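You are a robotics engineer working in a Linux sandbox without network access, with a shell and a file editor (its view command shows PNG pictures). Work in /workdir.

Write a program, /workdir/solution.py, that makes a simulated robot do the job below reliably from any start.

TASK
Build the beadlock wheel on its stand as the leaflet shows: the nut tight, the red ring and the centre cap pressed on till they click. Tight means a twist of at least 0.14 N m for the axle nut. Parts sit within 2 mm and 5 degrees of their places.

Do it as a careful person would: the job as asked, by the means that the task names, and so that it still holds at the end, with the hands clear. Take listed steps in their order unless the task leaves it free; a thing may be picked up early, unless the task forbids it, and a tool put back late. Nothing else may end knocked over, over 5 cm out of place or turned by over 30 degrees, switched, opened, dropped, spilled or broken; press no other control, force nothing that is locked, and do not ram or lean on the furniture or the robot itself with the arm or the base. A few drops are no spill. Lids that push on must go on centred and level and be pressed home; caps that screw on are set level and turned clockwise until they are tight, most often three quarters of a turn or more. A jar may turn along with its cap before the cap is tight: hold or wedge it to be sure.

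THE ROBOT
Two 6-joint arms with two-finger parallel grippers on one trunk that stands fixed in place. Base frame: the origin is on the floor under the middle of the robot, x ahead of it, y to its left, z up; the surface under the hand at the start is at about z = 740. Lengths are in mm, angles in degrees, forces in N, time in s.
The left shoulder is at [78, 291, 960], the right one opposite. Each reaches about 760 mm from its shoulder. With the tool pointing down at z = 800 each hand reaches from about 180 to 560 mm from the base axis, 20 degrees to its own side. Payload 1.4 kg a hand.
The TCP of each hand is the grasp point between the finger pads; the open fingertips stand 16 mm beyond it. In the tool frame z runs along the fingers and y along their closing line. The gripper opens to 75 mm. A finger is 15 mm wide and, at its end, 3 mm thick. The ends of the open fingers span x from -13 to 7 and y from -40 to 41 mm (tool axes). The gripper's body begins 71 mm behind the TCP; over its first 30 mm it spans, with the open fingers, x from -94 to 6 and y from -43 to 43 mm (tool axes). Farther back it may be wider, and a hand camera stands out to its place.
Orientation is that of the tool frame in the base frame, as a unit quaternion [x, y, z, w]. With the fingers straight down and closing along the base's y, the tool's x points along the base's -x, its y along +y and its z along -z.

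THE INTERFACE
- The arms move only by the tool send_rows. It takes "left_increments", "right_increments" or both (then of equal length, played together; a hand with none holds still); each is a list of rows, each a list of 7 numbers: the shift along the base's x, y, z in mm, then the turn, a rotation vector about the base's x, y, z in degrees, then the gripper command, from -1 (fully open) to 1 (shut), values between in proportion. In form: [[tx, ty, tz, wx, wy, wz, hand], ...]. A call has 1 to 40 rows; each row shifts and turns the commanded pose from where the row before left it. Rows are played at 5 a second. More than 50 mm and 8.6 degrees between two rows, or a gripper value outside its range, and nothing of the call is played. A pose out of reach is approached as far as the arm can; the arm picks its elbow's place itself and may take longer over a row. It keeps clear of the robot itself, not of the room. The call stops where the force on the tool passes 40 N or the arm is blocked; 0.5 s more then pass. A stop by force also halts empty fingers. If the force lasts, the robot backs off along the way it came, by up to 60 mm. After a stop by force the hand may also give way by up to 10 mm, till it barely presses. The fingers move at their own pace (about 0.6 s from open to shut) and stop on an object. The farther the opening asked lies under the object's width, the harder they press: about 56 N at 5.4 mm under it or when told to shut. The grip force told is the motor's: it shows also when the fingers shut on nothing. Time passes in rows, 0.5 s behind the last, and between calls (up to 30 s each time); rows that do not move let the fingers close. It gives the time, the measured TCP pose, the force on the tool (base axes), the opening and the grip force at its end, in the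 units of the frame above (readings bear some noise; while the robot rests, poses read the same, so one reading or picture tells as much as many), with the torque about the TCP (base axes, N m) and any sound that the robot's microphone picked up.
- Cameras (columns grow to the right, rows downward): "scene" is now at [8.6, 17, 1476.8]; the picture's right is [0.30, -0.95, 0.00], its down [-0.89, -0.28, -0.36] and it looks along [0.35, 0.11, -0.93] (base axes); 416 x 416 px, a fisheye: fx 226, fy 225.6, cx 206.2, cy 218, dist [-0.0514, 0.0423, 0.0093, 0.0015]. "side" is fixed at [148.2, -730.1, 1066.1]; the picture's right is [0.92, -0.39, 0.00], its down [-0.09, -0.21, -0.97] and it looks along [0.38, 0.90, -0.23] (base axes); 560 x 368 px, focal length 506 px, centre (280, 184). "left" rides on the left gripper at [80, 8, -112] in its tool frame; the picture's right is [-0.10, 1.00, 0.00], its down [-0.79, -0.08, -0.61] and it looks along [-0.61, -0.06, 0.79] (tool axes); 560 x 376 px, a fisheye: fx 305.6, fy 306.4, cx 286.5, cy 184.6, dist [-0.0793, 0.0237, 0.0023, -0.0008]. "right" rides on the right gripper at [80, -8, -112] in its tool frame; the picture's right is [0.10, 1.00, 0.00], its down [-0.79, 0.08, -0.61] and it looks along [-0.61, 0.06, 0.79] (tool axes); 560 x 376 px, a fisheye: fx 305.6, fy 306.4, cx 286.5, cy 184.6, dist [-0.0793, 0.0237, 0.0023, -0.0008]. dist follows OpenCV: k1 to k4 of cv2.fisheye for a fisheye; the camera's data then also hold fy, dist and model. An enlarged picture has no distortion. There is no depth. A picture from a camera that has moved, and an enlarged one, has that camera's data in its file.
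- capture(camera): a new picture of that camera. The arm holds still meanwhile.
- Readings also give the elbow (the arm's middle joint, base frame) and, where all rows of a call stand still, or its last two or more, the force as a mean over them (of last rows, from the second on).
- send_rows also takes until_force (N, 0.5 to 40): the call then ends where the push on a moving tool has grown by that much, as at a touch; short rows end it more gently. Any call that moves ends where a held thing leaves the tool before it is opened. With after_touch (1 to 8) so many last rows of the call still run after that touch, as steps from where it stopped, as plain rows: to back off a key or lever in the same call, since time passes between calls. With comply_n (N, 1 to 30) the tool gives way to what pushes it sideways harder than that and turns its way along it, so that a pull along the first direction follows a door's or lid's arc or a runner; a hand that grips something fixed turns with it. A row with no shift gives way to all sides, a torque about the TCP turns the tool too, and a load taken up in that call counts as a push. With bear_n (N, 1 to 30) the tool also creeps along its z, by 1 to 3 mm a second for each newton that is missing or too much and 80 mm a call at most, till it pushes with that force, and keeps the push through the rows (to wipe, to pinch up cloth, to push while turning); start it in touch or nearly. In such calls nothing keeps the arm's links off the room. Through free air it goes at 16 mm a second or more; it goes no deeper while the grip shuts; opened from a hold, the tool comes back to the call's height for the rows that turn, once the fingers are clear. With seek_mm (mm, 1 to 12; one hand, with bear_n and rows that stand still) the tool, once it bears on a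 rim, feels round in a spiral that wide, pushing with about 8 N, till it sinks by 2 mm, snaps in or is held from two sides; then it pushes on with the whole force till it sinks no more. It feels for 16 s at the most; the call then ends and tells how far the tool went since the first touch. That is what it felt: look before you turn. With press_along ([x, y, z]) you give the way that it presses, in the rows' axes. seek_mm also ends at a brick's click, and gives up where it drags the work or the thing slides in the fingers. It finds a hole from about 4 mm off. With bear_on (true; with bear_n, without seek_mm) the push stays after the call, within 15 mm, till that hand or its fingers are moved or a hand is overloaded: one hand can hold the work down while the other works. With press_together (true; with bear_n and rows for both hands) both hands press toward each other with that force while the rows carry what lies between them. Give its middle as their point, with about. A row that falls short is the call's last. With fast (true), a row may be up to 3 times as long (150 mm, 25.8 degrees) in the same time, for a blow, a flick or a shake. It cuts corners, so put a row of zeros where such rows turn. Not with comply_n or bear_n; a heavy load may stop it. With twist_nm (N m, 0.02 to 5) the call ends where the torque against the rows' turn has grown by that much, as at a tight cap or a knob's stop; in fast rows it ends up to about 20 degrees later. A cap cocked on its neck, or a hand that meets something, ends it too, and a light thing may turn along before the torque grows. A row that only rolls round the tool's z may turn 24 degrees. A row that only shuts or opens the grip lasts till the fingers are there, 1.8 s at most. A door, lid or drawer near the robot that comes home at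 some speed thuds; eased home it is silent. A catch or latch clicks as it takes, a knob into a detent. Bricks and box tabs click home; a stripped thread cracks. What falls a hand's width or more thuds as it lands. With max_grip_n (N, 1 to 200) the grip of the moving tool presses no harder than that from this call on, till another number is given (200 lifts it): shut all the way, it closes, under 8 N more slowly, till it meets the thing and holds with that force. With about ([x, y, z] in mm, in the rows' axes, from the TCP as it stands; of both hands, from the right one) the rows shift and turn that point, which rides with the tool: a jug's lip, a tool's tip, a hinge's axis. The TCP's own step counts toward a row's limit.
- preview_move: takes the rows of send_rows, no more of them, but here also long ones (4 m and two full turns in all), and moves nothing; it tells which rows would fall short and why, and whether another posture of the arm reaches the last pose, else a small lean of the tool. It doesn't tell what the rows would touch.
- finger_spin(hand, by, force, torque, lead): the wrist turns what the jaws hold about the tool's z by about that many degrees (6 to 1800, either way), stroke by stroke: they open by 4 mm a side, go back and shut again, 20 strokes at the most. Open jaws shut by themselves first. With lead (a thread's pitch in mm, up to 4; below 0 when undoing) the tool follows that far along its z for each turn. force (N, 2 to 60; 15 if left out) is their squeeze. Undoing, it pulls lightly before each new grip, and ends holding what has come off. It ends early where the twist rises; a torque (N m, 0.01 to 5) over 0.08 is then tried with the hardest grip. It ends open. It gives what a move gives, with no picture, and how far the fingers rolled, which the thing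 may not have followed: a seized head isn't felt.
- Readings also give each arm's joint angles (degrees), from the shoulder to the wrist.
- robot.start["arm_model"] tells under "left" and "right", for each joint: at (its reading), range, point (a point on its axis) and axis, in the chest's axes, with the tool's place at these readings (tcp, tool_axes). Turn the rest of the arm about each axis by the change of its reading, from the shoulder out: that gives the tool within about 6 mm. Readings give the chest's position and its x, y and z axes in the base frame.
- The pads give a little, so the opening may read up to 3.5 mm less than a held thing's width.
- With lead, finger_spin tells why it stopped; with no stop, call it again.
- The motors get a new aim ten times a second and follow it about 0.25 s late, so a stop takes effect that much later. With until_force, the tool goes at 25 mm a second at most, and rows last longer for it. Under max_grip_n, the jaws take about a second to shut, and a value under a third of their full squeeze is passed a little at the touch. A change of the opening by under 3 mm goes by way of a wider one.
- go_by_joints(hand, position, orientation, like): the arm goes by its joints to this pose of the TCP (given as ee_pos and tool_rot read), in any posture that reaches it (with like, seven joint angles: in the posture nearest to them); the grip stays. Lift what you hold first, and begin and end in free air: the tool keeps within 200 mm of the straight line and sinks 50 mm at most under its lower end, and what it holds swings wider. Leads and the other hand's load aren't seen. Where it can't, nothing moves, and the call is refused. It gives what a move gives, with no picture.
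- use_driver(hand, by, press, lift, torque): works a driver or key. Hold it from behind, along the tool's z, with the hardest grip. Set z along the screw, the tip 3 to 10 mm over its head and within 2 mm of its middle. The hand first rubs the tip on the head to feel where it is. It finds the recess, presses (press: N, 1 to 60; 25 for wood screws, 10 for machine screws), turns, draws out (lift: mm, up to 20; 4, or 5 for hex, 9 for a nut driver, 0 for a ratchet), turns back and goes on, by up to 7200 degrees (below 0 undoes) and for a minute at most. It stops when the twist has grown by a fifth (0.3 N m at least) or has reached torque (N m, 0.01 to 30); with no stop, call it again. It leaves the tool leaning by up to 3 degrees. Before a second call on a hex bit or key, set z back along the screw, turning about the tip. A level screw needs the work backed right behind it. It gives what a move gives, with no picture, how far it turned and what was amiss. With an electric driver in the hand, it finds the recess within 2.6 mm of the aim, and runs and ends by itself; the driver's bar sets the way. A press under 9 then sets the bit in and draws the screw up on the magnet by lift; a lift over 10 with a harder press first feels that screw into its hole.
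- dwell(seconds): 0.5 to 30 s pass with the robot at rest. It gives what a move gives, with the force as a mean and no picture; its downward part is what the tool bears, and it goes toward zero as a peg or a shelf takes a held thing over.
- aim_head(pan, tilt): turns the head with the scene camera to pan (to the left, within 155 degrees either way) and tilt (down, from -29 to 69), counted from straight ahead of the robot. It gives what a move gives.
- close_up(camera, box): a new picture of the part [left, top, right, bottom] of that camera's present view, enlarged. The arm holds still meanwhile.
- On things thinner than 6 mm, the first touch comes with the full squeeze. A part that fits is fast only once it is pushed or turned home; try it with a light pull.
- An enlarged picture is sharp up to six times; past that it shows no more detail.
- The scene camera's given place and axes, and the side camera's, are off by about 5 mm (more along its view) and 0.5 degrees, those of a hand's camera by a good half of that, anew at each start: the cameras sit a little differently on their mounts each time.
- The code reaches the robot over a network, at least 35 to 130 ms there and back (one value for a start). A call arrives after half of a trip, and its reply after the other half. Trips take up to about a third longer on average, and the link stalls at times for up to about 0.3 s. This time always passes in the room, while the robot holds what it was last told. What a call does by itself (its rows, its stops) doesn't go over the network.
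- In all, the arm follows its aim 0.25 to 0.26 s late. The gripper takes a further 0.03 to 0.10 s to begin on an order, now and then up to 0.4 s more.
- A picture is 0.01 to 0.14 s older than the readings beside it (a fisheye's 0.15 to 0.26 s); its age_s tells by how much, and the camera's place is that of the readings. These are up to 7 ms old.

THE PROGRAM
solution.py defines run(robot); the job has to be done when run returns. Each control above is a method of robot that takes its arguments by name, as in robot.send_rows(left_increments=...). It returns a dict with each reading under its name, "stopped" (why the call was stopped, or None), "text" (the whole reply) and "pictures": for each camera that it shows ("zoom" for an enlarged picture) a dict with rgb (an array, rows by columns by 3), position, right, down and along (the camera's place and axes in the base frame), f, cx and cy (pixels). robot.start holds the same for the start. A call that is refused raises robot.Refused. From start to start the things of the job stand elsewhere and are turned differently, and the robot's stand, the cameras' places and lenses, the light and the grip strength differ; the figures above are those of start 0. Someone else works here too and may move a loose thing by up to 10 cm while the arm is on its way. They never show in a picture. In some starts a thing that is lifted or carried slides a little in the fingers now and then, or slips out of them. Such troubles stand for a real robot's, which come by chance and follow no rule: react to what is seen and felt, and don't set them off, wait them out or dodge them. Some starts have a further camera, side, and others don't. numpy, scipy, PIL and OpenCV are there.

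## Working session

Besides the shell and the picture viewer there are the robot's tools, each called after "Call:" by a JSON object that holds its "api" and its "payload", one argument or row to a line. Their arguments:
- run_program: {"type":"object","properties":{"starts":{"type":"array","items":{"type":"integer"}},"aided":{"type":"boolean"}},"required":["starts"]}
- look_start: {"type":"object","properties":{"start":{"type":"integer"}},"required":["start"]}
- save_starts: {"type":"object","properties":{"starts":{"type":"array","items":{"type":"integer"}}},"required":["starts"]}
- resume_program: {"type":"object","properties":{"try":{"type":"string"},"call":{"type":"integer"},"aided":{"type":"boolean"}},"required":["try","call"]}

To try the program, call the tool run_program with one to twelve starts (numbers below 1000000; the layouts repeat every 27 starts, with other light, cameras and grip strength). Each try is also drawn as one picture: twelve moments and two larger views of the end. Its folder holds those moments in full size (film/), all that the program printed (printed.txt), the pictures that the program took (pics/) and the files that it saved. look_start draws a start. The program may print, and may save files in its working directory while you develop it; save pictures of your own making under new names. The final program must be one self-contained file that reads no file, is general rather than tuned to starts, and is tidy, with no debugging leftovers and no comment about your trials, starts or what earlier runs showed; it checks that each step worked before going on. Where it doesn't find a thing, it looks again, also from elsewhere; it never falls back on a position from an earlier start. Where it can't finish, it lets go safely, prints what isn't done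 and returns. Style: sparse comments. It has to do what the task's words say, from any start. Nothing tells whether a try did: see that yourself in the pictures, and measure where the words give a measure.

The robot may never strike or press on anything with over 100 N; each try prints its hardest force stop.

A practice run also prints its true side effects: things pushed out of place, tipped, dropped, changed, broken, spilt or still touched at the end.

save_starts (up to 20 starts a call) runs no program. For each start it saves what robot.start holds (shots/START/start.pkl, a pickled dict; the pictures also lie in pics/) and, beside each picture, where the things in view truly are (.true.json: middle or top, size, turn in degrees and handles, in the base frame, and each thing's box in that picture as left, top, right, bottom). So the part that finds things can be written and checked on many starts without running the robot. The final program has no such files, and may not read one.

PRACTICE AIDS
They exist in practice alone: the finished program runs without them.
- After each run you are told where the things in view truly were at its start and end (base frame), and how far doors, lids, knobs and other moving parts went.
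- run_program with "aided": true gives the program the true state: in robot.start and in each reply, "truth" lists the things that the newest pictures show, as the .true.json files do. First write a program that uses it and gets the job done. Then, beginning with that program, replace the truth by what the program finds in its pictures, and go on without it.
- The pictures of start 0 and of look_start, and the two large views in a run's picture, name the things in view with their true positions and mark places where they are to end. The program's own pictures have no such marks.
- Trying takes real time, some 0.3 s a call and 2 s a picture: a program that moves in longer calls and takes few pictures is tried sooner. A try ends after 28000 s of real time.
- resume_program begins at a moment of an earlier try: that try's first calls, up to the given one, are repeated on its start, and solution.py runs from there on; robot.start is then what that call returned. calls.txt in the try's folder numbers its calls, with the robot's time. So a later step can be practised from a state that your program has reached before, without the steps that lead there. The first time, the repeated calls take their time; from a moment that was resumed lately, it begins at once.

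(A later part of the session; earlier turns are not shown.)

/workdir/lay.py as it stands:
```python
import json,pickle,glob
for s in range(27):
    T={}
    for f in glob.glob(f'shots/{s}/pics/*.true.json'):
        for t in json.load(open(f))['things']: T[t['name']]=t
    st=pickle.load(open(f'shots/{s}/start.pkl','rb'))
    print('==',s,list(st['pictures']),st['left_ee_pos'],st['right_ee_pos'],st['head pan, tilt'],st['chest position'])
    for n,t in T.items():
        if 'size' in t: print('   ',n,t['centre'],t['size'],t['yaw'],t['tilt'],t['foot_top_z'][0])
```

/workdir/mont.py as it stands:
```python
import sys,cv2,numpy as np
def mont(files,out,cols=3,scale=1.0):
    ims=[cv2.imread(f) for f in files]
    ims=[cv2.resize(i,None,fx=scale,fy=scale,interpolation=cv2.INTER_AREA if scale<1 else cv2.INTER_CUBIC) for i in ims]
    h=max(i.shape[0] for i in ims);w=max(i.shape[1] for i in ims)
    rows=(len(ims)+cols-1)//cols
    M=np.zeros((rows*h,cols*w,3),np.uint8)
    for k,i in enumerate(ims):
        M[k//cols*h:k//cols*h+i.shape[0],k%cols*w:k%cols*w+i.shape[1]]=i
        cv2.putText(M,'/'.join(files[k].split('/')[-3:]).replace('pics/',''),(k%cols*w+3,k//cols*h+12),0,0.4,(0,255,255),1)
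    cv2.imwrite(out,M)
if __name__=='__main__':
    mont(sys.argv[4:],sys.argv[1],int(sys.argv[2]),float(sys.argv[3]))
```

View /workdir/v/a.png

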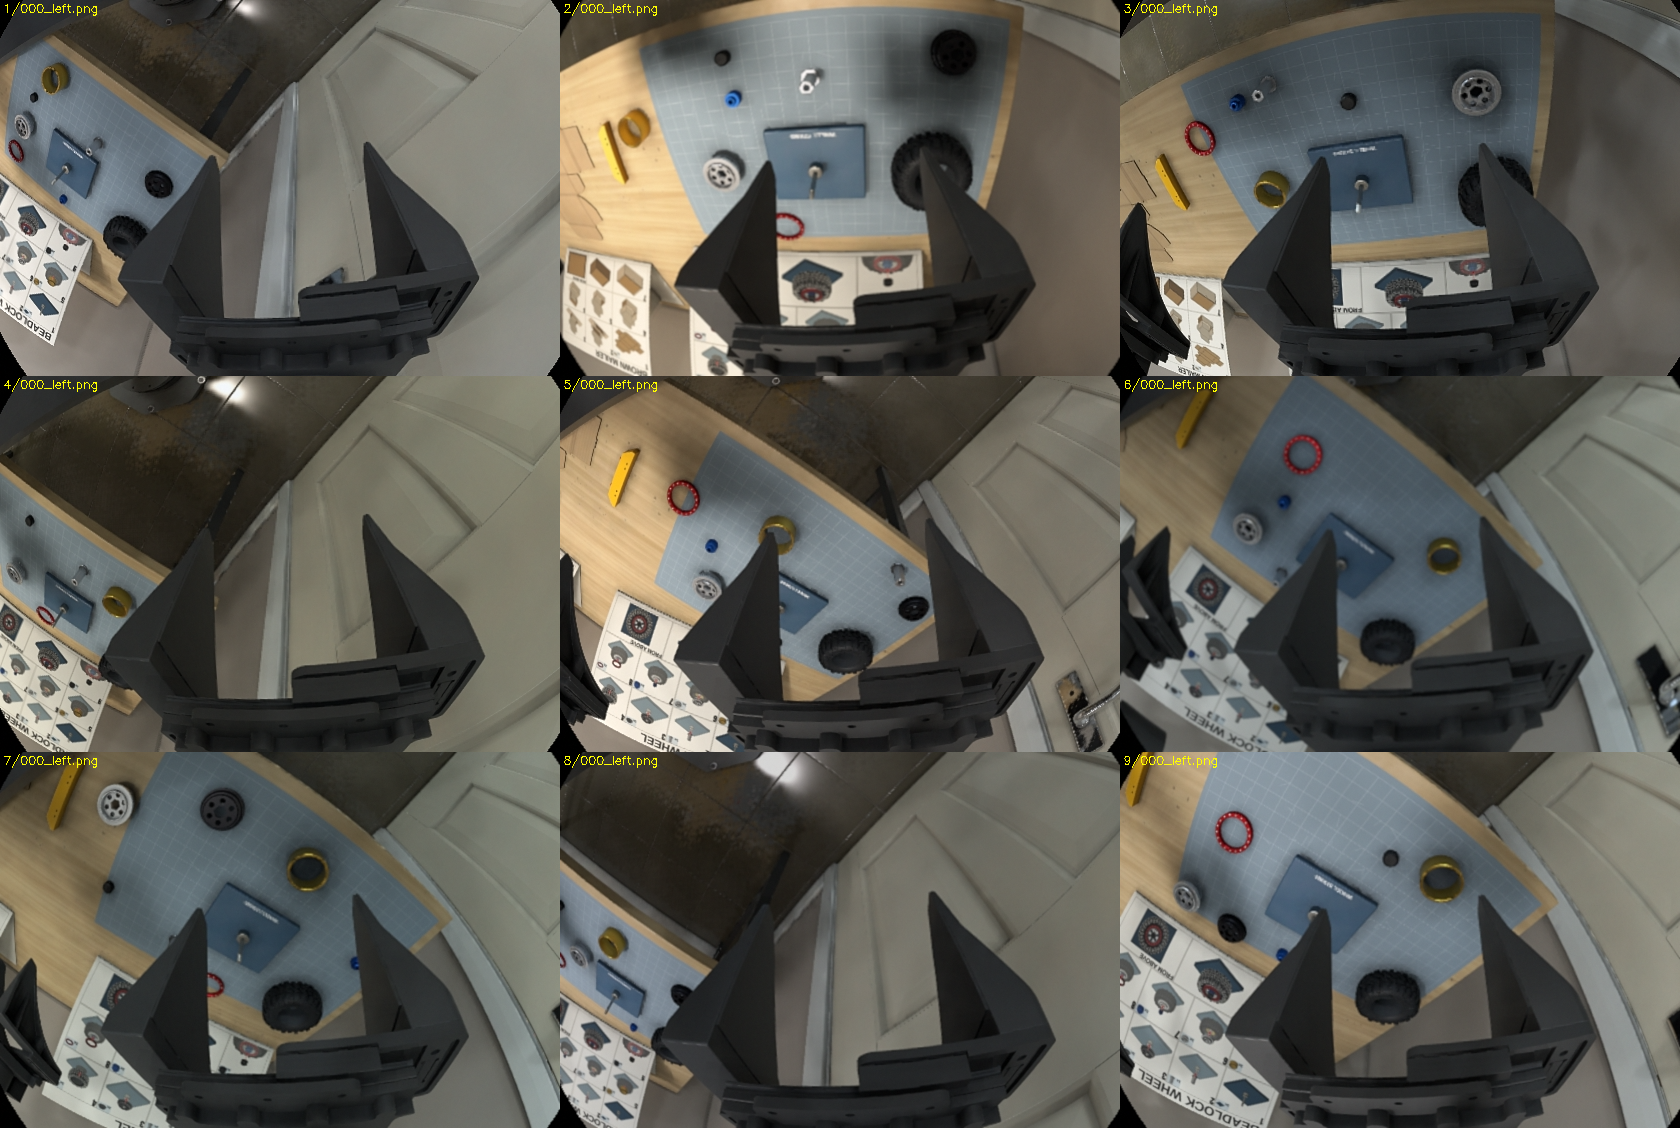

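View /workdir/v/b.png

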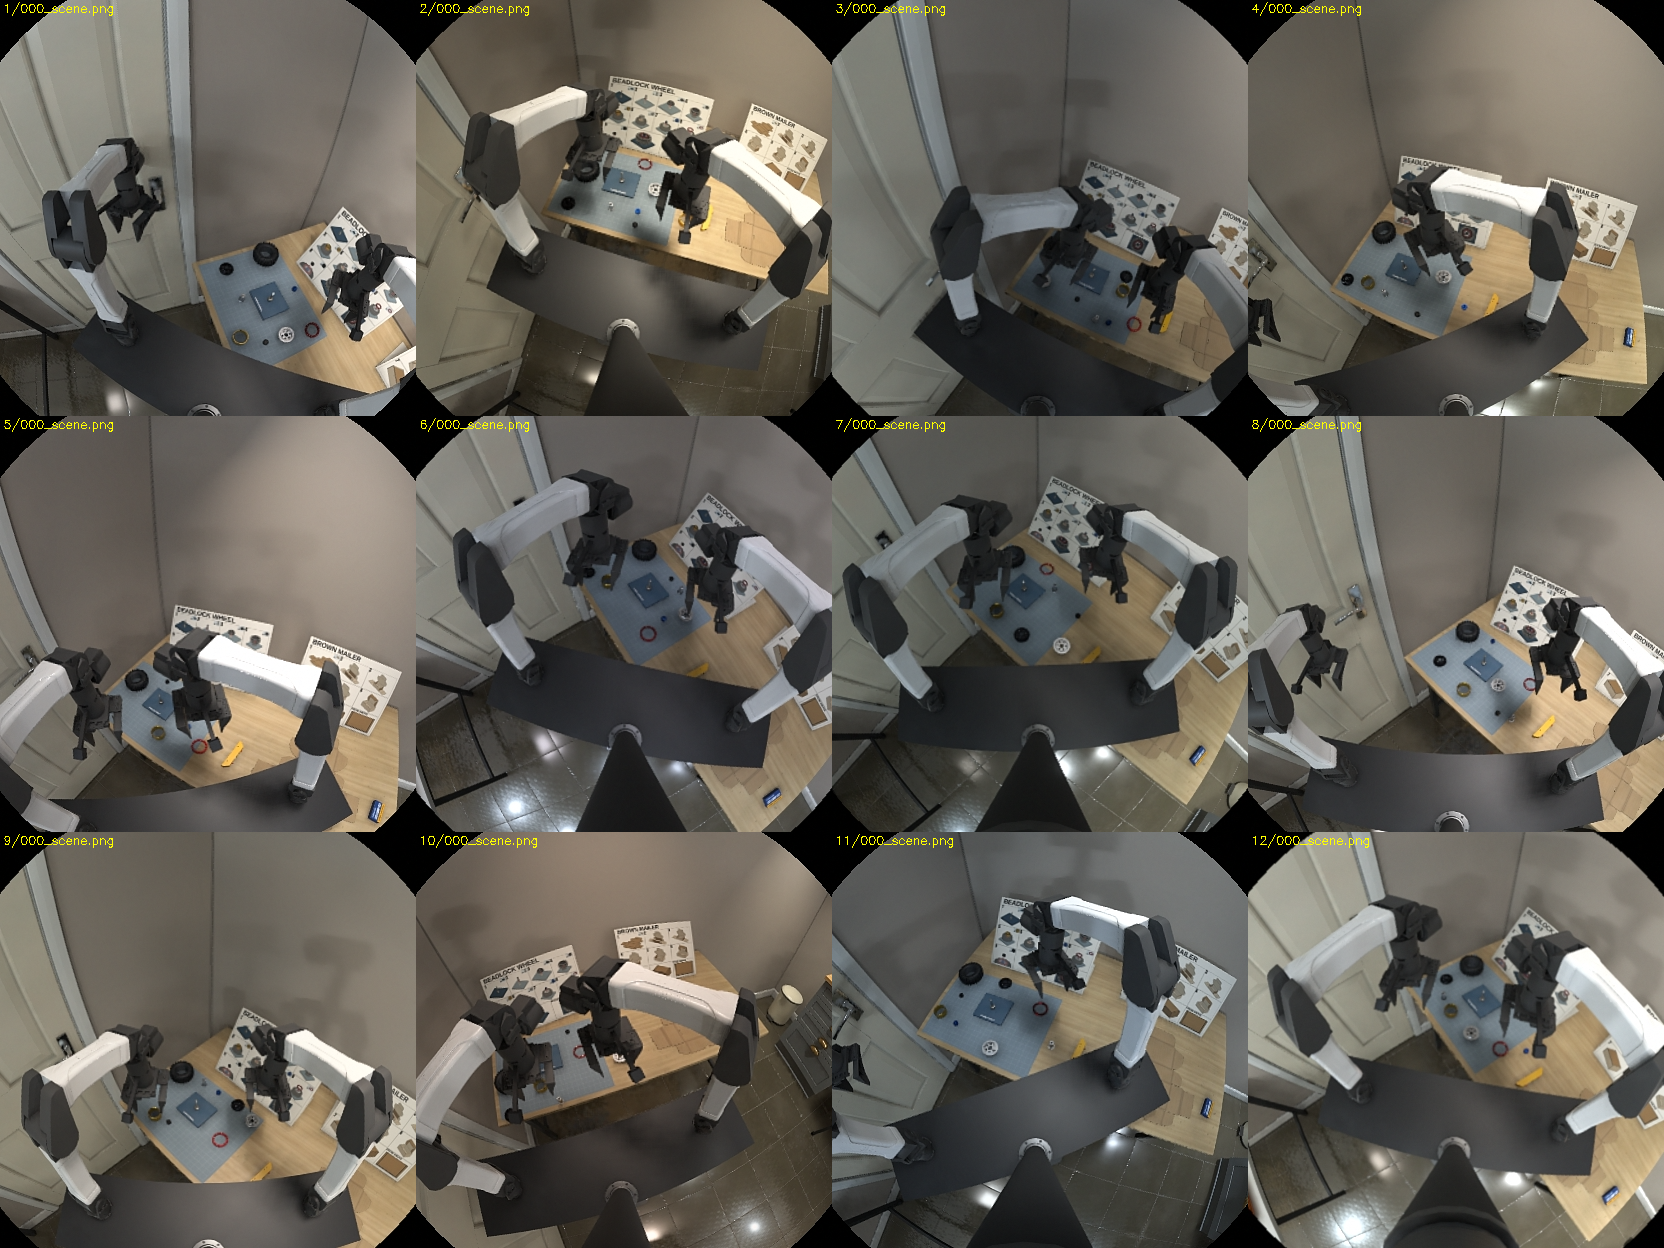

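```bash
cd /workdir; python3 lay.py | tail -n +120 | grep -v bumper | sed 's/\.0//g' | awk '{$1=$1};1' | cut -c1-110 | sed 's/\[[0-9]*, [0-9]*, [0-9]*\] \(-\?[0-9]*\) 0 740/\1/' | tr '\n' ';' | sed 's/==/\n==/g'
cat > solution.py <<'E'
import numpy as np
def run(robot):
    s=robot.start
    rows=[[0,25,5,0,0,0,-1]]*8
    r=robot.send_rows(left_increments=[[-5,25,8,0,0,0,-1]]*10,right_increments=[[0,-30,8,0,0,0,-1]]*10)
    print(r['text'], r.keys(), r['pictures'].keys())
    r=robot.aim_head(pan=8,tilt=42)
    print(r['text'])
    r=robot.capture(camera='scene')
    print(r['text'])
    c=r['pictures']['scene']
    import cv2
    def proj(p):
        d=np.array(p)-c['position'];v=np.array([d@c['right'],d@c['down'],d@c['along']])
        th=np.arctan2(np.hypot(*v[:2]),v[2]);u=v[:2]/np.hypot(*v[:2])*th*c['f']
        return u+[c['cx'],c['cy']]
    u,v=proj([740,110,873])
    r=robot.close_up(camera='scene',box=[int(u-70),int(v-55),int(u+70),int(v+55)])
    print(r['text'],{k:(v if k!='rgb' else v.shape) for k,v in r['pictures']['zoom'].items()})
    for du in(-30,30):
        for dv in(-22,22):
            r=robot.close_up(camera='scene',box=[int(u+du-35),int(v+dv-35),int(u+du+35),int(v+dv+35)])
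    u,v=proj([465,165,760])
    r=robot.close_up(camera='scene',box=[int(u-70),int(v-55),int(u+70),int(v+55)])
E
```

```text
back rim half [330, 304, 748] -2;brass weight ring [406, 156, 753] -72;crawler tyre [465, 294, 762] 65;front rim half [424, -166, 753] -13;axle nut [606, 267, 748] -78;beadlock ring [504, -27, 743] -105;centre cap [619, 1, 745] 2;wheel stand [515, 115, 776] -90;
== 11 ['scene', 'right', 'left', 'side'] [277.8, 439.8, 953.9] [336.9, -205.1, 957.6] [-21.2, 68.8] [-0, -0, 9;hexagon hub [261, -179, 758] -118;back rim half [584, -115, 748] -93;brass weight ring [554, 170, 753] 24;crawler tyre [683, 8, 762] -125;front rim half [326, 20, 753] 3;axle nut [479, 119, 748] -32;beadlock ring [416, -200, 743] -113;centre cap [599, 71, 745] -143;wheel stand [481, -35, 776] -135;wheel leaflet [637, -303, 873] -136;
== 12 ['scene', 'right', 'left', 'side'] [283.5, 176.2, 1023.8] [251.3, -100.6, 1016.5] [11.3, 68.8] [-0.1, 0.;hexagon hub [503, 151, 758] 29;back rim half [600, 161, 748] -175;brass weight ring [441, 109, 753] 72;crawler tyre [683, 67, 762] 155;front rim half [361, 18, 753] -27;axle nut [337, -192, 748] -151;beadlock ring [328, -95, 743] -91;centre cap [519, -125, 745] -18;wheel stand [516, 0, 776] -135;
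== 13 ['scene', 'right', 'left', 'side'] [293.2, 410.3, 1021.3] [363.1, -289, 957.3] [-6.9, 55.3] [-0, 0, 960];hexagon hub [209, -135, 758] 57;back rim half [477, 163, 748] 47;brass weight ring [528, -81, 753] 79;crawler tyre [615, 14, 762] -163;front rim half [392, -193, 753] 35;axle nut [415, 125, 748] -81;beadlock ring [280, 8, 743] 49;centre cap [313, 112, 745] -76;wheel leaflet [560, -321, 873] -131;wheel stand [410, -35, 776] -135;
== 14 ['scene', 'right', 'left', 'side'] [275.8, 439.5, 954.5] [296.4, -153.1, 1023.9] [1, 47.8] [0.1, -0.1, 9;hexagon hub [494, 89, 758] 180;back rim half [332, -6, 748] -158;brass weight ring [423, 112, 753] 161;crawler tyre [626, 52, 762] -157;front rim half [432, -185, 753] -141;axle nut [391, 29, 748] -155;beadlock ring [310, -195, 743] 89;centre cap [479, 186, 745] 36;wheel stand [481, -35, 776] -135;wheel leaflet [677, -228, 873] -144;
== 15 ['scene', 'right', 'left', 'side'] [258.4, 94.3, 995.4] [300.1, -141.4, 995.2] [-17.2, 58.4] [0, -0.1, 9;hexagon hub [494, 189, 758] -135;back rim half [352, 89, 748] 46;brass weight ring [255, 59, 753] -13;crawler tyre [571, 51, 762] -98;front rim half [348, -203, 753] 1;axle nut [293, -85, 748] 38;beadlock ring [208, -98, 743] 150;centre cap [460, 140, 745] 48;wheel stand [410, -35, 776] -135;wheel leaflet [588, -285, 873] -139;
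== 16 ['scene', 'right', 'left', 'side'] [355.8, 168.6, 957.2] [304.2, -132.7, 956.9] [-17.5, 65.6] [0.1, 0.1,;hexagon hub [311, 55, 758] -11;back rim half [515, 283, 748] 17;brass weight ring [462, 197, 753] -122;crawler tyre [612, 133, 762] -71;front rim half [414, -96, 753] 25;axle nut [368, 7, 748] -91;beadlock ring [274, -122, 743] -118;centre cap [443, 132, 745] 110;wheel stand [481, 35, 776] -135;wheel leaflet [595, -239, 873] -138;
== 17 ['scene', 'right', 'left', 'side'] [266.1, 289.8, 996.3] [265.6, 50.4, 959.5] [65.4, 58.5] [-0.1, -0.2, ;hexagon hub [478, 648, 758] 65;back rim half [206, 579, 748] -2;brass weight ring [212, 435, 753] -135;crawler tyre [404, 555, 762] -100;front rim half [397, 280, 753] 40;axle nut [250, 279, 748] -142;beadlock ring [303, 153, 743] 15;centre cap [282, 225, 745] 132;wheel stand [365, 415, 776] -90;
== 18 ['scene', 'right', 'left', 'side'] [302.7, 544.8, 956.8] [311.5, -112.6, 957.6] [-14.2, 68.8] [-0, -0.1,;hexagon hub [578, 157, 758] 36;back rim half [573, 276, 748] -100;brass weight ring [392, 0, 753] -130;crawler tyre [700, 114, 762] 158;front rim half [458, 190, 753] 52;axle nut [309, -13, 748] -77;beadlock ring [375, -164, 743] -118;centre cap [470, -78, 745] -126;wheel stand [552, 35, 776] -135;
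== 19 ['scene', 'right', 'left', 'side'] [259.8, 464.9, 1000.2] [303.8, -136.8, 957] [-32.9, 67.3] [0.1, 0.1, ;hexagon hub [578, 187, 758] -48;back rim half [345, -63, 748] -11;brass weight ring [246, -103, 753] -162;crawler tyre [656, 103, 762] -134;front rim half [329, 119, 753] -113;axle nut [532, -52, 748] 89;beadlock ring [417, -208, 743] -26;centre cap [471, 196, 745] 144;wheel stand [481, 35, 776] -135;wheel leaflet [699, -173, 873] -136;
== 20 ['scene', 'right', 'left', 'side'] [305.3, 137.1, 957.7] [344.6, -189.9, 957.4] [26.4, 58.3] [-0, 0.1, 9;hexagon hub [413, 204, 758] 123;back rim half [431, 107, 748] 143;brass weight ring [340, 82, 753] 19;crawler tyre [536, 37, 762] -147;front rim half [348, -174, 753] -11;axle nut [444, -143, 748] 143;beadlock ring [261, -96, 743] -74;centre cap [195, 2, 745] -28;wheel stand [410, -35, 776] -135;wheel leaflet [575, -237, 873] -145;
== 21 ['scene', 'right', 'left', 'side'] [376.8, 211.3, 957.5] [307, -127.3, 957.7] [19.1, 47.1] [0, 0, 960.1];hexagon hub [386, 124, 758] -167;back rim half [494, 194, 748] 41;brass weight ring [357, 66, 753] -132;crawler tyre [612, 128, 762] -176;front rim half [358, -73, 753] 68;axle nut [295, 104, 748] 125;beadlock ring [255, 37, 743] -23;centre cap [390, -203, 745] -57;wheel stand [481, 35, 776] -135;wheel leaflet [669, -207, 873] -131;
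== 22 ['scene', 'right', 'left', 'side'] [271.1, 32.1, 958.5] [288.4, -270.4, 956.2] [-1.8, 68.8] [0.1, -0.1, ;hexagon hub [597, -124, 758] 75;back rim half [541, 33, 748] 73;brass weight ring [527, -178, 753] 85;crawler tyre [659, -40, 762] 108;front rim half [305, -286, 753] -6;axle nut [347, -223, 748] -106;beadlock ring [347, 0, 743] 138;centre cap [221, -114, 745] 78;wheel stand [445, -71, 776] -135;wheel leaflet [633, -333, 873] -136;
== 23 ['scene', 'right', 'left', 'side'] [302.2, 138.3, 957] [317.5, -96.8, 958.1] [-29, 56.4] [0.1, 0.1, 960.;hexagon hub [209, 9, 758] -139;back rim half [556, 168, 748] -150;brass weight ring [323, 6, 753] -66;crawler tyre [664, 99, 762] 27;front rim half [428, 185, 753] -87;axle nut [624, -30, 748] 155;beadlock ring [426, -72, 743] -131;centre cap [477, -148, 745] -77;wheel stand [481, 35, 776] -135;wheel leaflet [696, -150, 873] -137;
== 24 ['scene', 'right', 'left', 'side'] [328.9, 220.6, 956.9] [263.4, -64.7, 1005.5] [-8.4, 55.5] [0.1, -0.1,;hexagon hub [585, 170, 758] 106;back rim half [343, 198, 748] 14;brass weight ring [309, 91, 753] 44;crawler tyre [540, 350, 762] -162;front rim half [547, 32, 753] 174;axle nut [602, 240, 748] -42;beadlock ring [554, -75, 743] 108;centre cap [413, 15, 745] 166;wheel stand [465, 165, 776] -90;wheel leaflet [761, 149, 873] -98;
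== 25 ['scene', 'right', 'left', 'side'] [266.8, 48.1, 959.1] [348.3, -241.9, 957.2] [7.7, 68.8] [-0, -0.1, 96;hexagon hub [578, 132, 758] -65;back rim half [557, -120, 748] 170;brass weight ring [250, -196, 753] 32;crawler tyre [526, 49, 762] 55;front rim half [396, -267, 753] 60;axle nut [615, -29, 748] -31;beadlock ring [297, -20, 743] 51;centre cap [329, -100, 745] -46;wheel stand [445, -71, 776] -135;wheel leaflet [620, -296, 873] -136;
== 26 ['scene', 'right', 'left', 'side'] [302.6, 143.8, 957.6] [298.6, -147.1, 1020.8] [5.6, 68.8] [-0, -0.2, ;hexagon hub [520, -104, 758] 35;back rim half [616, -12, 748] -105;brass weight ring [399, 141, 753] 67;crawler tyre [579, 164, 762] 146;front rim half [408, -119, 753] -115;axle nut [359, 67, 748] -94;beadlock ring [339, -38, 743] 87;centre cap [255, -149, 745] 113;wheel stand [481, 35, 776] -135;wheel leaflet [702, -186, 873] -125;
```

Call:
{"api": "run_program", "payload": {
  "starts": [2]
}}

```text
start 2: the program ran to its end; ended at 5 s after 9 calls; force stops 0; side effects: none; picture: runs/003_start2/film.png
truly, at the start (base frame, mm): hexagon hub middle [350.0, 168.0, 758.0], turned -35.0 degrees; back rim half middle [320.0, 329.0, 748.0], turned 13.0 degrees; brass weight ring middle [381.0, -103.0, 753.0], turned 50.0 degrees; crawler tyre middle [472.0, 311.0, 762.0], turned -101.0 degrees; front rim half middle [467.0, 32.0, 753.0], turned -161.0 degrees; axle nut middle [365.0, 72.0, 748.0], turned -16.0 degrees; beadlock ring middle [583.0, 102.0, 743.0], turned -93.0 degrees; centre cap middle [312.0, 68.0, 745.0], turned -90.0 degrees; wheel stand middle [465.0, 165.0, 776.0], turned -90.0 degrees; printed bumper middle [420.0, -185.0, 749.0], turned -6.0 degrees; brown mailer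 left inner wall middle [402.0, -299.0, 741.0], turned to -0.0 degrees (shut 90.0, open 0.0); brown mailer left wall top middle [402.0, -330.0, 741.0], turned to -0.0 degrees (shut 90.0, open 0.0); brown mailer left front ear middle [323.0, -373.0, 741.0], turned to -0.0 degrees (shut 90.0, open 0.0); brown mailer left outer wall middle [402.0, -363.0, 741.0], turned to -0.0 degrees (shut 90.0, open 0.0); door lever middle [139.0, 572.0, 1021.0], turned to -0.0 degrees (shut 0.0, open 40.0); wheel leaflet middle [740.0, 110.0, 873.0], turned -90.0 degrees
truly, at the end (base frame, mm): hexagon hub middle [350.0, 168.0, 758.0], turned -35.0 degrees; back rim half middle [320.0, 329.0, 748.0], turned 13.0 degrees; brass weight ring middle [381.0, -103.0, 753.0], turned 50.0 degrees; crawler tyre middle [472.0, 311.0, 762.0], turned -101.0 degrees; front rim half middle [467.0, 32.0, 753.0], turned -161.0 degrees; axle nut middle [365.0, 72.0, 748.0], turned -16.0 degrees; beadlock ring middle [583.0, 102.0, 743.0], turned -93.0 degrees; centre cap middle [312.0, 68.0, 745.0], turned -90.0 degrees; door lever middle [139.0, 572.0, 1021.0], turned to -0.0 degrees (shut 0.0, open 40.0); brown mailer left front ear middle [323.0, -373.0, 741.0], turned to -0.0 degrees (shut 90.0, open 0.0); brown mailer left wall top middle [402.0, -330.0, 741.0], turned to -0.0 degrees (shut 90.0, open 0.0); brown mailer left outer wall middle [402.0, -363.0, 741.0], turned to -0.0 degrees (shut 90.0, open 0.0); brown mailer left inner wall middle [402.0, -299.0, 741.0], turned to -0.0 degrees (shut 90.0, open 0.0); brown mailer front wall middle [322.0, -480.0, 741.0], turned to 0.0 degrees (shut 90.0, open 0.0); brown mailer middle [402.0, -480.0, 741.0], turned -90.0 degrees; printed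 bumper middle [420.0, -185.0, 749.0], turned -6.0 degrees
truly, parts that move: brown mailer left inner wall turns from 90 (shut) to 0 (open) degrees: -0 at the start, -0 to -0 on the way, -0 at the end; brown mailer left wall top turns from 90 (shut) to 0 (open) degrees: -0 at the start, -0 to -0 on the way, -0 at the end; brown mailer left front ear turns from 90 (shut) to 0 (open) degrees: -0 at the start, -0 to -0 on the way, -0 at the end; brown mailer left outer wall turns from 90 (shut) to 0 (open) degrees: -0 at the start, -0 to -0 on the way, -0 at the end; door lever turns from 0 (shut) to 40 (open) degrees: -0 at the start, -0 to -0 on the way, -0 at the end; brown mailer front wall turns from 90 (shut) to 0 (open) degrees: 0 at the start, 0 to 0 on the way, 0 at the end
ar as the arm can: row 10 (row 10: joint 4 at its end (1 is at the shoulder); short by 10.0 mm and 0.0 degrees)
right_ee_pos: [267.2, -331.4, 1027.8]
right_tool_rot: [0.008, 1.0, -0.001, -0.007]
right_contact_force: [-1.2, -0.3, -2.1]
right_torque: [-0.03, -0.05, -0.01]
right_finger_gap: 75.0
right_gripper_force: 0.1
right_joint angles: [-7.2, -2.6, 0.0, 96.4, 87.0, 90.2, -6.3]
right_elbow: [68.8, -302.3, 1224.1]
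right hand out of reach, approached as far as the arm can: row 10 (row 10: joint 4 at its end (1 is at the shoulder); short by 11.0 mm and 0.0 degrees)
left joints allow a turn about the tool's z of: [90.0, -160.0]
right joints allow a turn about the tool's z of: [70.0, -50.0]
chest position: [-0.1, -0.2, 960.1]
chest axes: [[1.0, 0.0, 0.0], [0.0, 1.0, 0.0], [0.0, 0.0, 1.0]]
head pan, tilt: [18.4, 66.2] dict_keys(['stopped', 'text', 'time', 'left_ee_pos', 'left_tool_rot', 'left_contact_force', 'left_torque', 'left_finger_gap', 'left_gripper_force', 'left_joint angles', 'left_elbow', 'left hand out of reach, approached as far as the arm can', 'right_ee_pos', 'right_tool_rot', 'right_contact_force', 'right_torque', 'right_finger_gap', 'right_gripper_force', 'right_joint angles', 'right_elbow', 'right hand out of reach, approached as far as the arm can', "left joints allow a turn about the tool's z of", "right joints allow a turn about the tool's z of", 'chest position', 'chest axes', 'head pan, tilt', 'pictures']) dict_keys([])
time: 3.9
left_ee_pos: [281.8, 456.5, 1031.2]
left_tool_rot: [0.0, 1.0, 0.005, 0.003]
left_contact_force: [-2.2, -0.9, -1.8]
left_torque: [0.06, -0.01, 0.07]
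left_finger_gap: 75.1
left_gripper_force: 0.0
left_joint angles: [-30.3, 8.6, 0.0, 83.6, 87.3, 90.4, -30.3]
left_elbow: [111.2, 329.3, 1218.2]
right_ee_pos: [265.8, -332.5, 1028.1]
right_tool_rot: [-0.003, 1.0, 0.001, -0.01]
right_contact_force: [-1.3, -0.2, -2.6]
right_torque: [-0.02, -0.02, -0.05]
right_finger_gap: 75.0
right_gripper_force: 0.1
right_joint angles: [-7.3, -2.6, 0.0, 96.4, 87.3, 90.0, -7.6]
right_elbow: [68.8, -302.3, 1224.1]
chest position: [-0.1, -0.2, 960.1]
chest axes: [[1.0, 0.0, 0.0], [0.0, 1.0, 0.0], [0.0, 0.0, 1.0]]
head pan, tilt: [8.1, 42.0]
taken
2.79 times; it has an f, cx and cy of its own {'position': array([  39.4,   12.1, 1510.9]), 'right': array([ 0.1405, -0.9901,  0.    ]), 'down': array([-0.6627, -0.0941, -0.743 ]), 'along': array([ 0.7356,  0.1044, -0.6693]), 'f': 631.3, 'cx': 208.3, 'cy': 207.8, 'age_s': 0.188, 'rgb': (416, 416, 3)}
```

```bash
cd /workdir; ls -R runs/003_start2; cat runs/003_start2/calls.txt; cd runs/003_start2/pics; python3 ../../../mont.py /workdir/v/a.png 2 2 $(ls *zoom*.png | sed -n 2,5p); python3 ../../../mont.py /workdir/v/b.png 2 2 $(ls *zoom*.png | sed -n '1p;6p')
```

```text
runs/003_start2:
calls.txt
film
film.png
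pics
printed.txt
solution.py

runs/003_start2/film:
00_0s.png
01_0s.png
02_0s.png
03_4s.png
04_4s.png
05_4s.png
06_4s.png
07_4s.png
08_4s.png
09_5s.png
10_5s.png
11_5s.png

runs/003_start2/pics:
000_left.json
000_left.png
000_right.json
000_right.png
000_scene.json
000_scene.png
000_side.json
000_side.png
003_scene.json
003_scene.png
004_zoom.json
004_zoom.png
005_zoom.json
005_zoom.png
006_zoom.json
006_zoom.png
007_zoom.json
007_zoom.png
008_zoom.json
008_zoom.png
009_zoom.json
009_zoom.png
1 2.6 s send_rows
2 3.9 s aim_head
3 4.0 s capture
4 4.1 s close_up
5 4.2 s close_up
6 4.3 s close_up
7 4.4 s close_up
8 4.5 s close_up
9 4.7 s close_up
```

View /workdir/v/a.png

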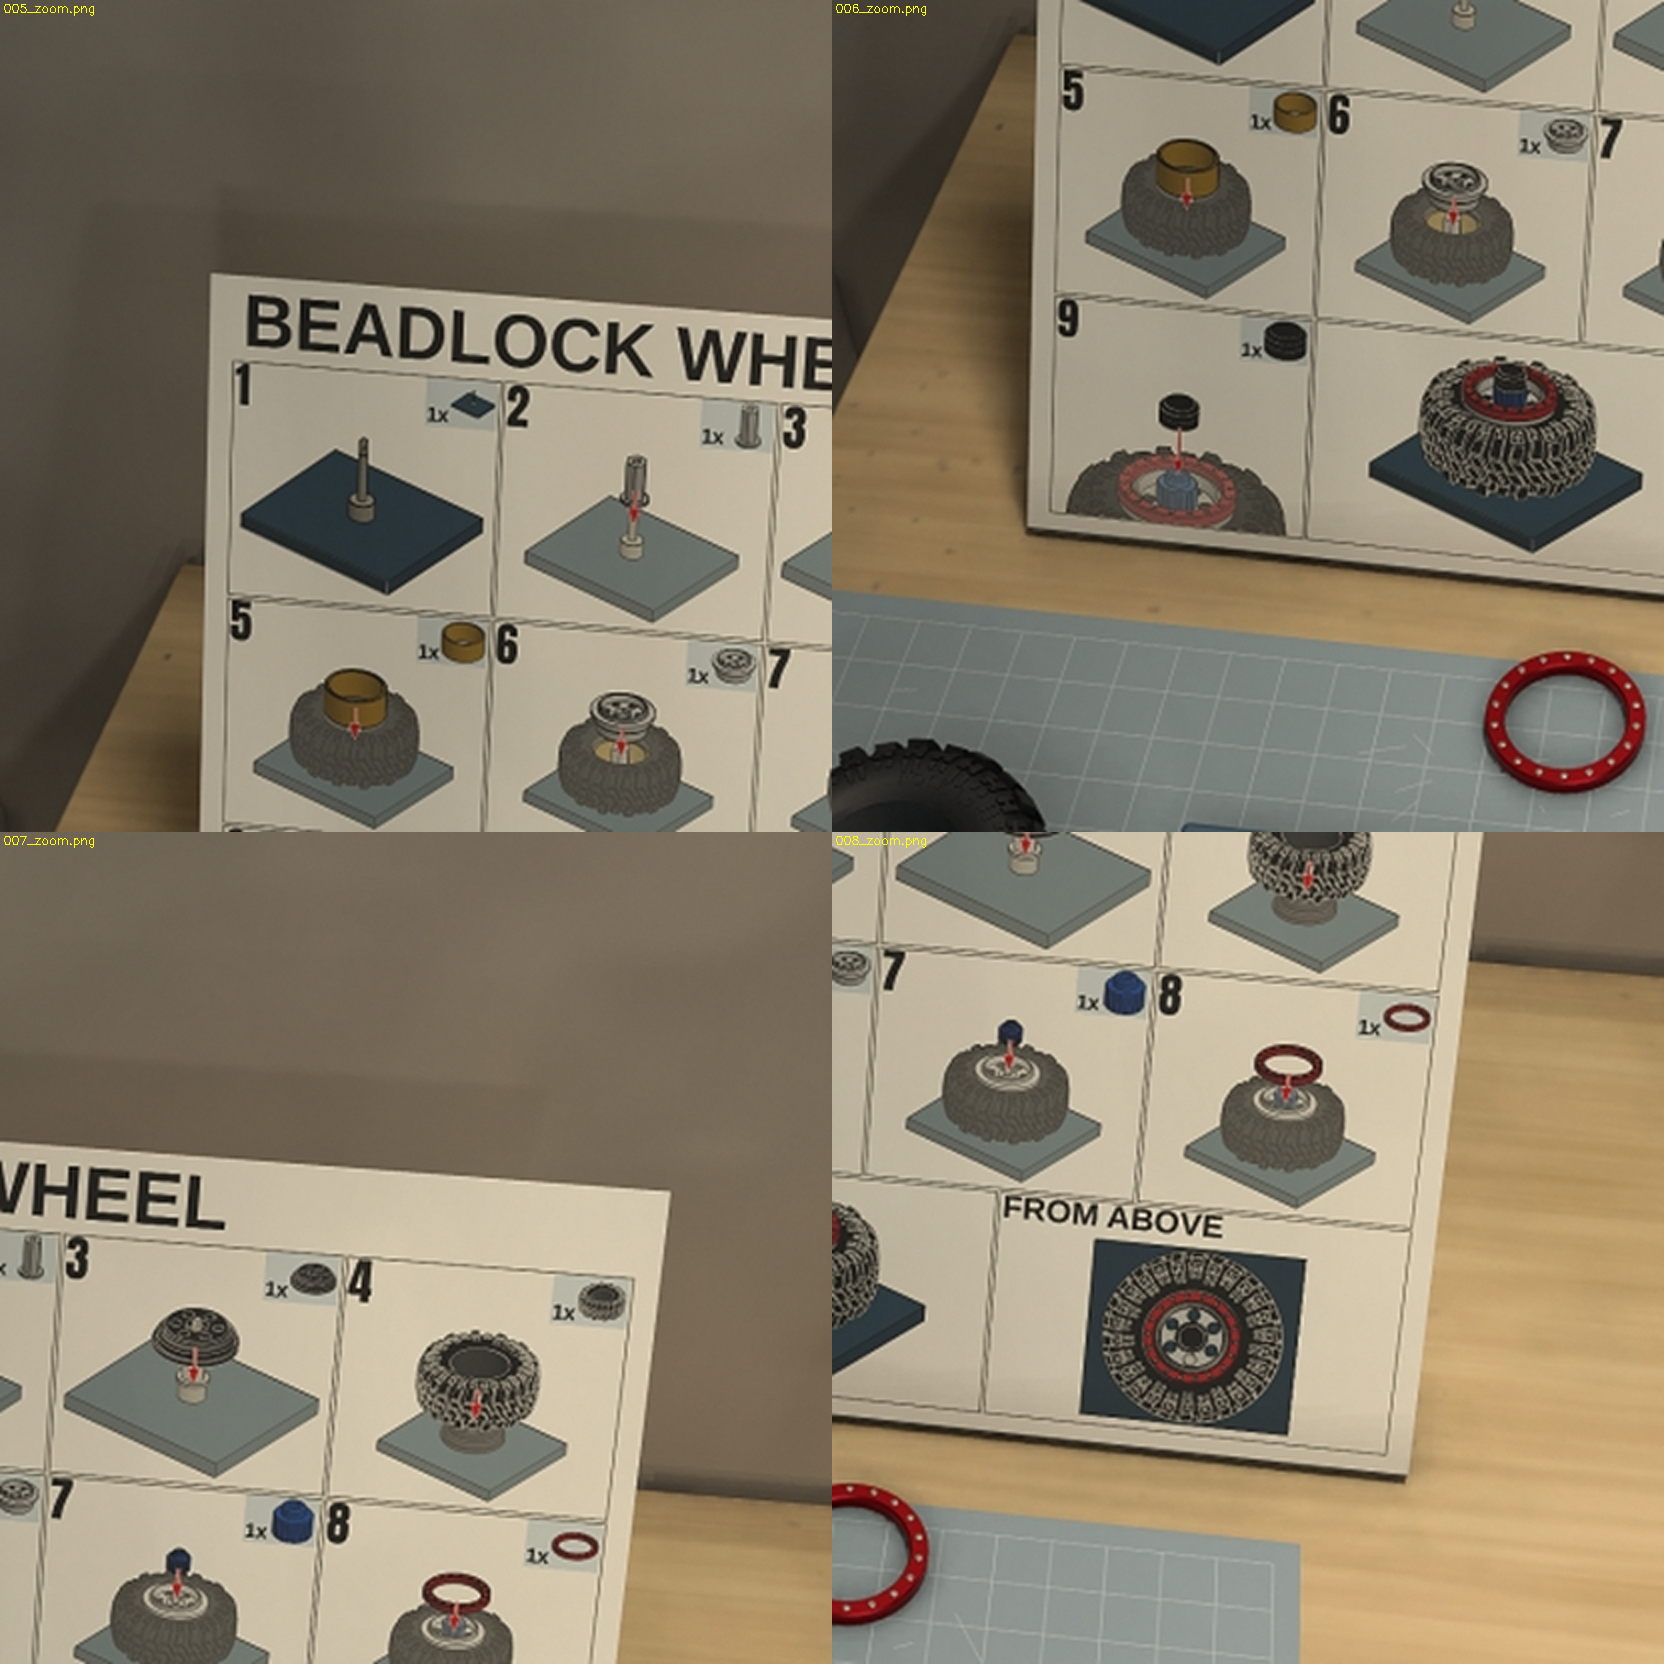

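View /workdir/v/b.png

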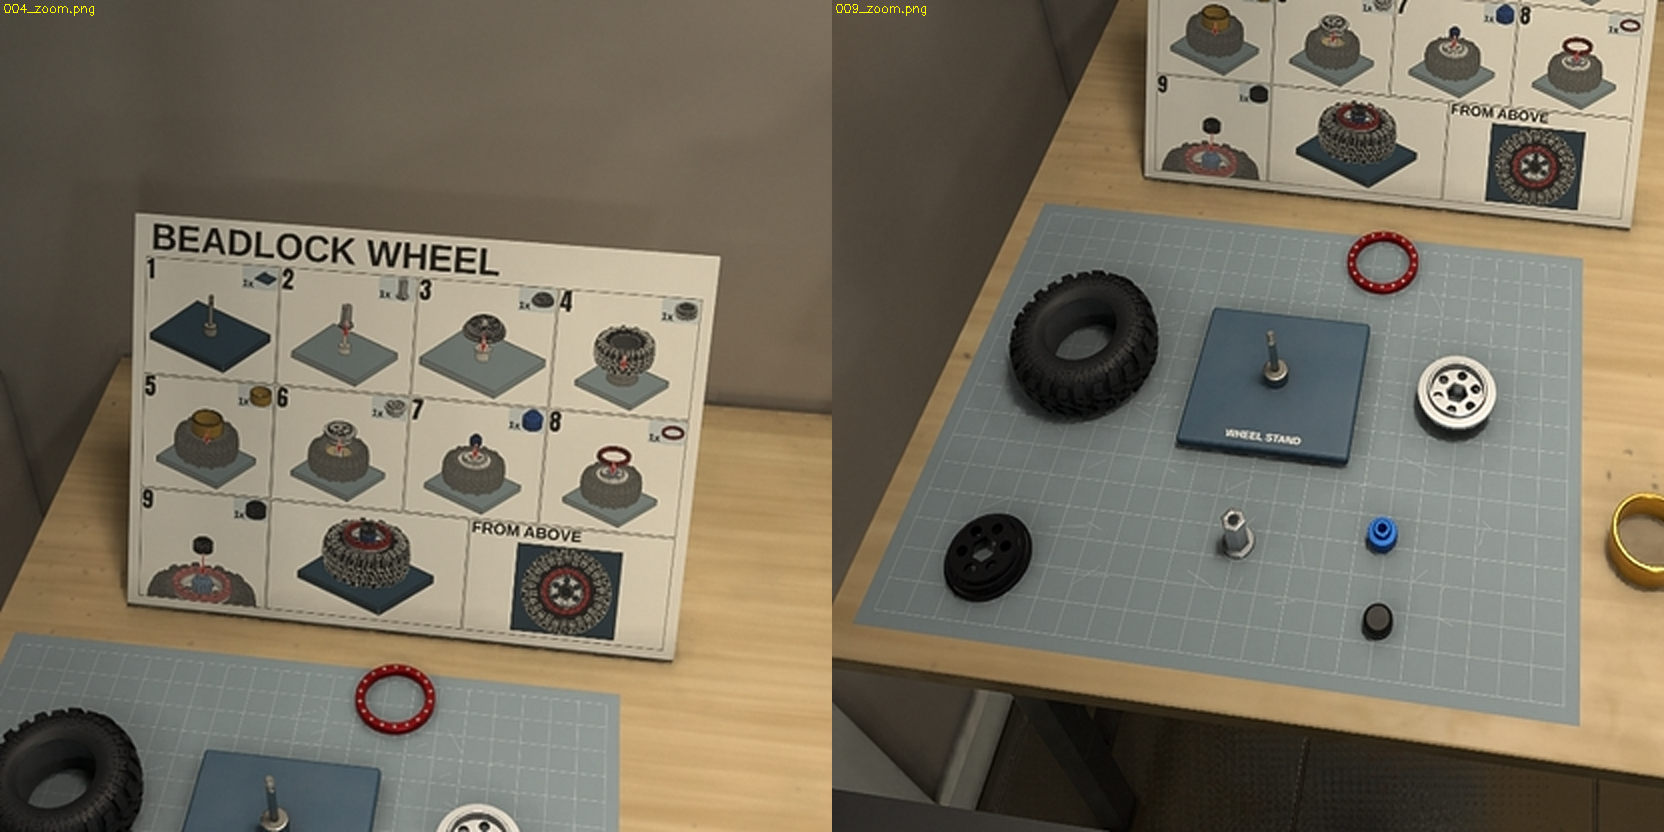

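View /workdir/runs/003_start2/film.png

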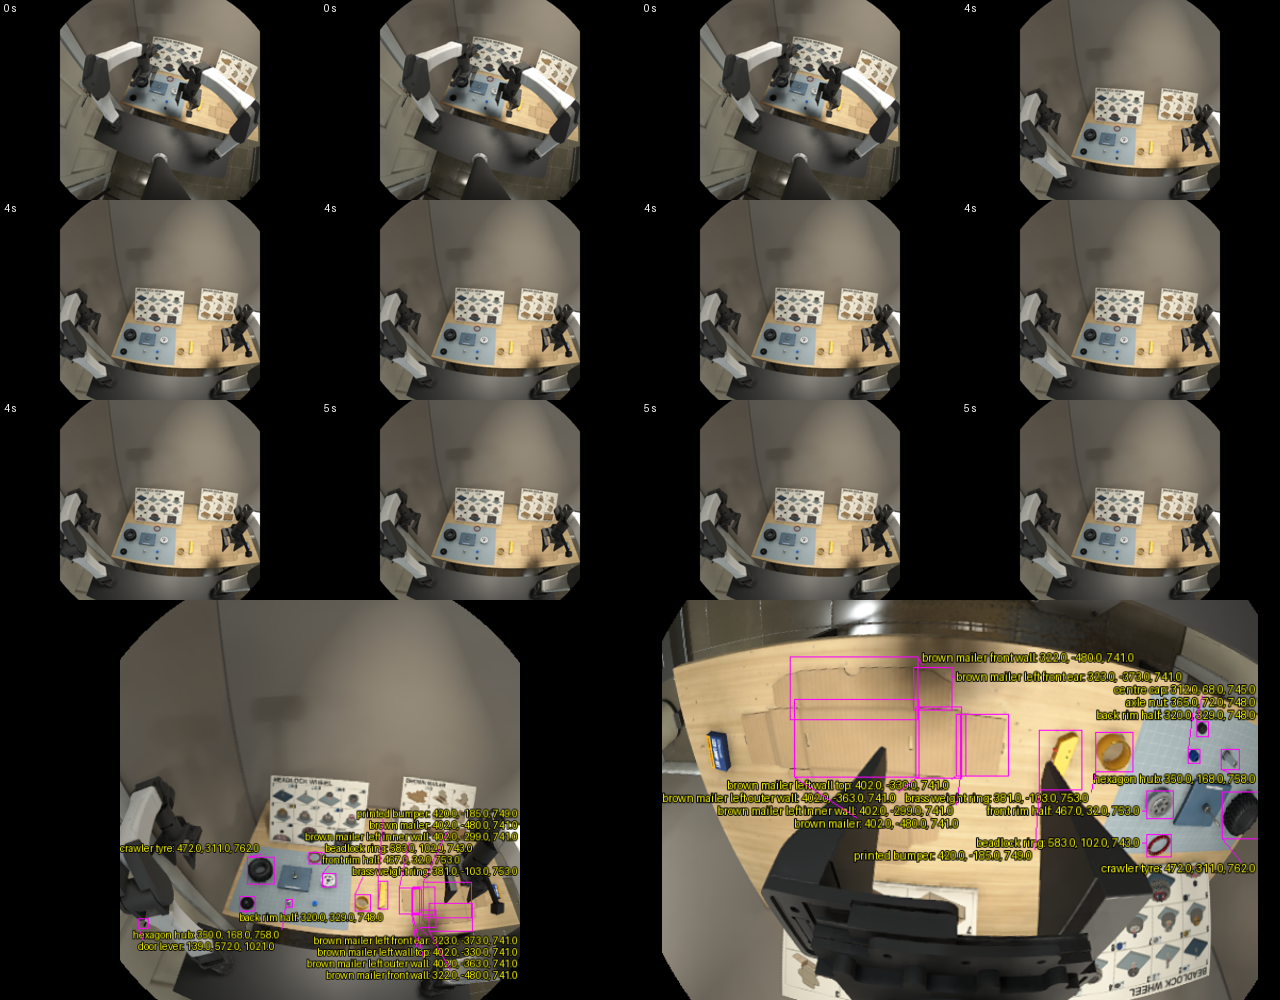

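```bash
cd /workdir; cat runs/003_start2/printed.txt | head -12; cat > base.py <<'E'
import numpy as np
import cv2
from scipy.spatial.transform import Rotation as Rot

UP = np.array([0.0, 0.0, 1.0])


def unit(v):
    return np.asarray(v, float) / np.linalg.norm(v)


def turn(vec_deg):
    return Rot.from_rotvec(np.asarray(vec_deg, float), degrees=True).as_matrix()


def turn_of(matrix):
    return Rot.from_matrix(matrix).as_rotvec(degrees=True)


def tool_axes(heading, lean):
    """Fingers down, leaning out by `lean` toward `heading`, closing across it."""
    return turn([0, 0, heading]) @ turn([0, -lean, 0]) @ np.diag([-1.0, 1.0, -1.0])


class Cam:
    def __init__(self, pic):
        self.rgb = pic.get("rgb")
        self.p = np.array(pic["position"], float)
        u, _, vt = np.linalg.svd(np.array([pic["right"], pic["down"], pic["along"]], float).T)
        self.R = u @ vt
        self.f = np.array([pic["f"], pic.get("fy", pic["f"])], float)
        self.c = np.array([pic["cx"], pic["cy"]], float)
        self.k = np.array(pic["dist"], float) if pic.get("model") == "fisheye" else None

    def pixels(self, pts):
        v = (np.asarray(pts, float) - self.p) @ self.R
        if self.k is None:
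            return v[..., :2] / v[..., 2:] * self.f + self.c
        r = np.hypot(v[..., 0], v[..., 1]) + 1e-9
        t = np.arctan2(r, v[..., 2])
        t = t * (1 + sum(k * t ** (2 * i + 2) for i, k in enumerate(self.k)))
        return v[..., :2] * (t / r)[..., None] * self.f + self.c


class Kinematics:
    def __init__(self, model, chest):
        keep = [0, 1, 3, 4, 5, 6]
        self.q0 = np.array(model["at"], float)[keep]
        self.lim = np.array(model["range"], float)[keep]
        self.pts = np.array(model["point"], float)[keep] + chest
        self.axes = np.array([unit(a) for a in np.array(model["axis"], float)[keep]])
        self.tcp = np.array(model["tcp"], float) + chest
        u, _, vt = np.linalg.svd(np.array(model["tool_axes"], float).T)
        self.R0 = u @ vt

    def forward(self, q):
        R, t = np.eye(3), np.zeros(3)
        pts, axes = [], []
        for a, p, d in zip(self.axes, self.pts, np.radians(q - self.q0)):
            pts.append(R @ p + t)
            axes.append(R @ a)
            S = cv2.Rodrigues(a * d)[0]
            t = R @ (p - S @ p) + t
            R = R @ S
        return R @ self.tcp + t, R @ self.R0, np.array(pts), np.array(axes)

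    def inverse(self, p, R, q=None):
        q = self.q0.copy() if q is None else np.array(q, float)
        for _ in range(60):
            pn, Rn, pts, axes = self.forward(q)
            e = np.r_[p - pn, 200 * cv2.Rodrigues(R @ Rn.T)[0].ravel()]
            if np.linalg.norm(e) < 0.2:
                return q
            J = np.c_[np.cross(axes, pn - pts), 200 * axes].T
            dq = np.degrees(np.linalg.solve(J.T @ J + 30 * np.eye(6), J.T @ e))
            q = q + dq * min(1, 20 / np.abs(dq).max())
            q = np.clip(q, self.lim[:, 0], self.lim[:, 1])
            q[2] = max(q[2], 16)
        return None
E
cat > t1.py <<'E'
from base import *
import pickle
st=pickle.load(open('shots/0/start.pkl','rb'))
K={s:Kinematics(st['arm_model'][s],st['chest position']) for s in('left','right')}
for s in range(1,6):
    t=pickle.load(open(f'shots/{s}/start.pkl','rb'))
    for side in K:
        p,R,_,_=K[side].forward(np.array(t[side+'_joint angles'])[[0,1,3,4,5,6]])
        print(np.round(p-t[side+'_ee_pos'],1),np.round(turn_of(R@Rot.from_quat(t[side+'_tool_rot']).as_matrix().T),1))
k=K['left']
for z in(750,800,860,920):
  for lean in(0,10,20,30,40,50):
    ok=[d for d in range(100,760,10) if (q:=k.inverse(np.array([60+d,300,z]),tool_axes(0,lean))) is not None and q[2]>35]
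    print(z,lean,min(ok),max(ok))
E
python3 t1.py
```

```text
time: 2.6
left_ee_pos: [282.9, 456.7, 1030.7]
left_tool_rot: [-0.007, 1.0, 0.006, 0.004]
left_contact_force: [-4.0, -2.1, -4.0]
left_torque: [0.03, -0.02, 0.02]
left_finger_gap: 75.1
left_gripper_force: 0.0
left_joint angles: [-30.3, 8.6, 0.0, 83.7, 87.0, 90.4, -29.5]
left_elbow: [111.2, 329.3, 1218.2]
left hand out of reach, approached as far as the arm can: row 10 (row 10: joint 4 at its end (1 is at the shoulder); short by 10.0 mm and 0.0 degrees)
right_ee_pos: [267.2, -331.4, 1027.8]
right_tool_rot: [0.008, 1.0, -0.001, -0.007]
[0.3 0.1 0.5] [ 0.  -0.1  0. ]
[ 0.4 -0.2  0.4] [-0.  -0.1 -0.2]
[0.2 0.3 0.4] [ 0.1 -0.   0. ]
[0.2 0.5 0.2] [ 0.1 -0.1  0.1]
[ 0.1 -0.3  0.2] [ 0.  -0.1  0.1]
[ 0.7 -0.   0.3] [ 0.  -0.1  0. ]
[-0.1 -0.2  0.2] [-0.   0.1 -0.1]
[0.  0.1 0.1] [ 0.  -0.1  0. ]
[ 0.2 -0.1  0.2] [-0.  -0.1 -0. ]
[ 0.1 -0.  -0. ] [-0.1  0.   0. ]
750 0 100 480
750 10 100 520
750 20 150 560
750 30 190 600
750 40 230 640
750 50 260 680
800 0 100 470
800 10 100 510
800 20 100 560
800 30 160 600
800 40 210 640
800 50 260 680
860 0 100 460
860 10 100 500
860 20 100 540
860 30 100 590
860 40 110 630
860 50 160 670
920 0 100 440
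920 10 100 480
920 20 100 520
920 30 100 570
920 40 100 610
920 50 130 660
```

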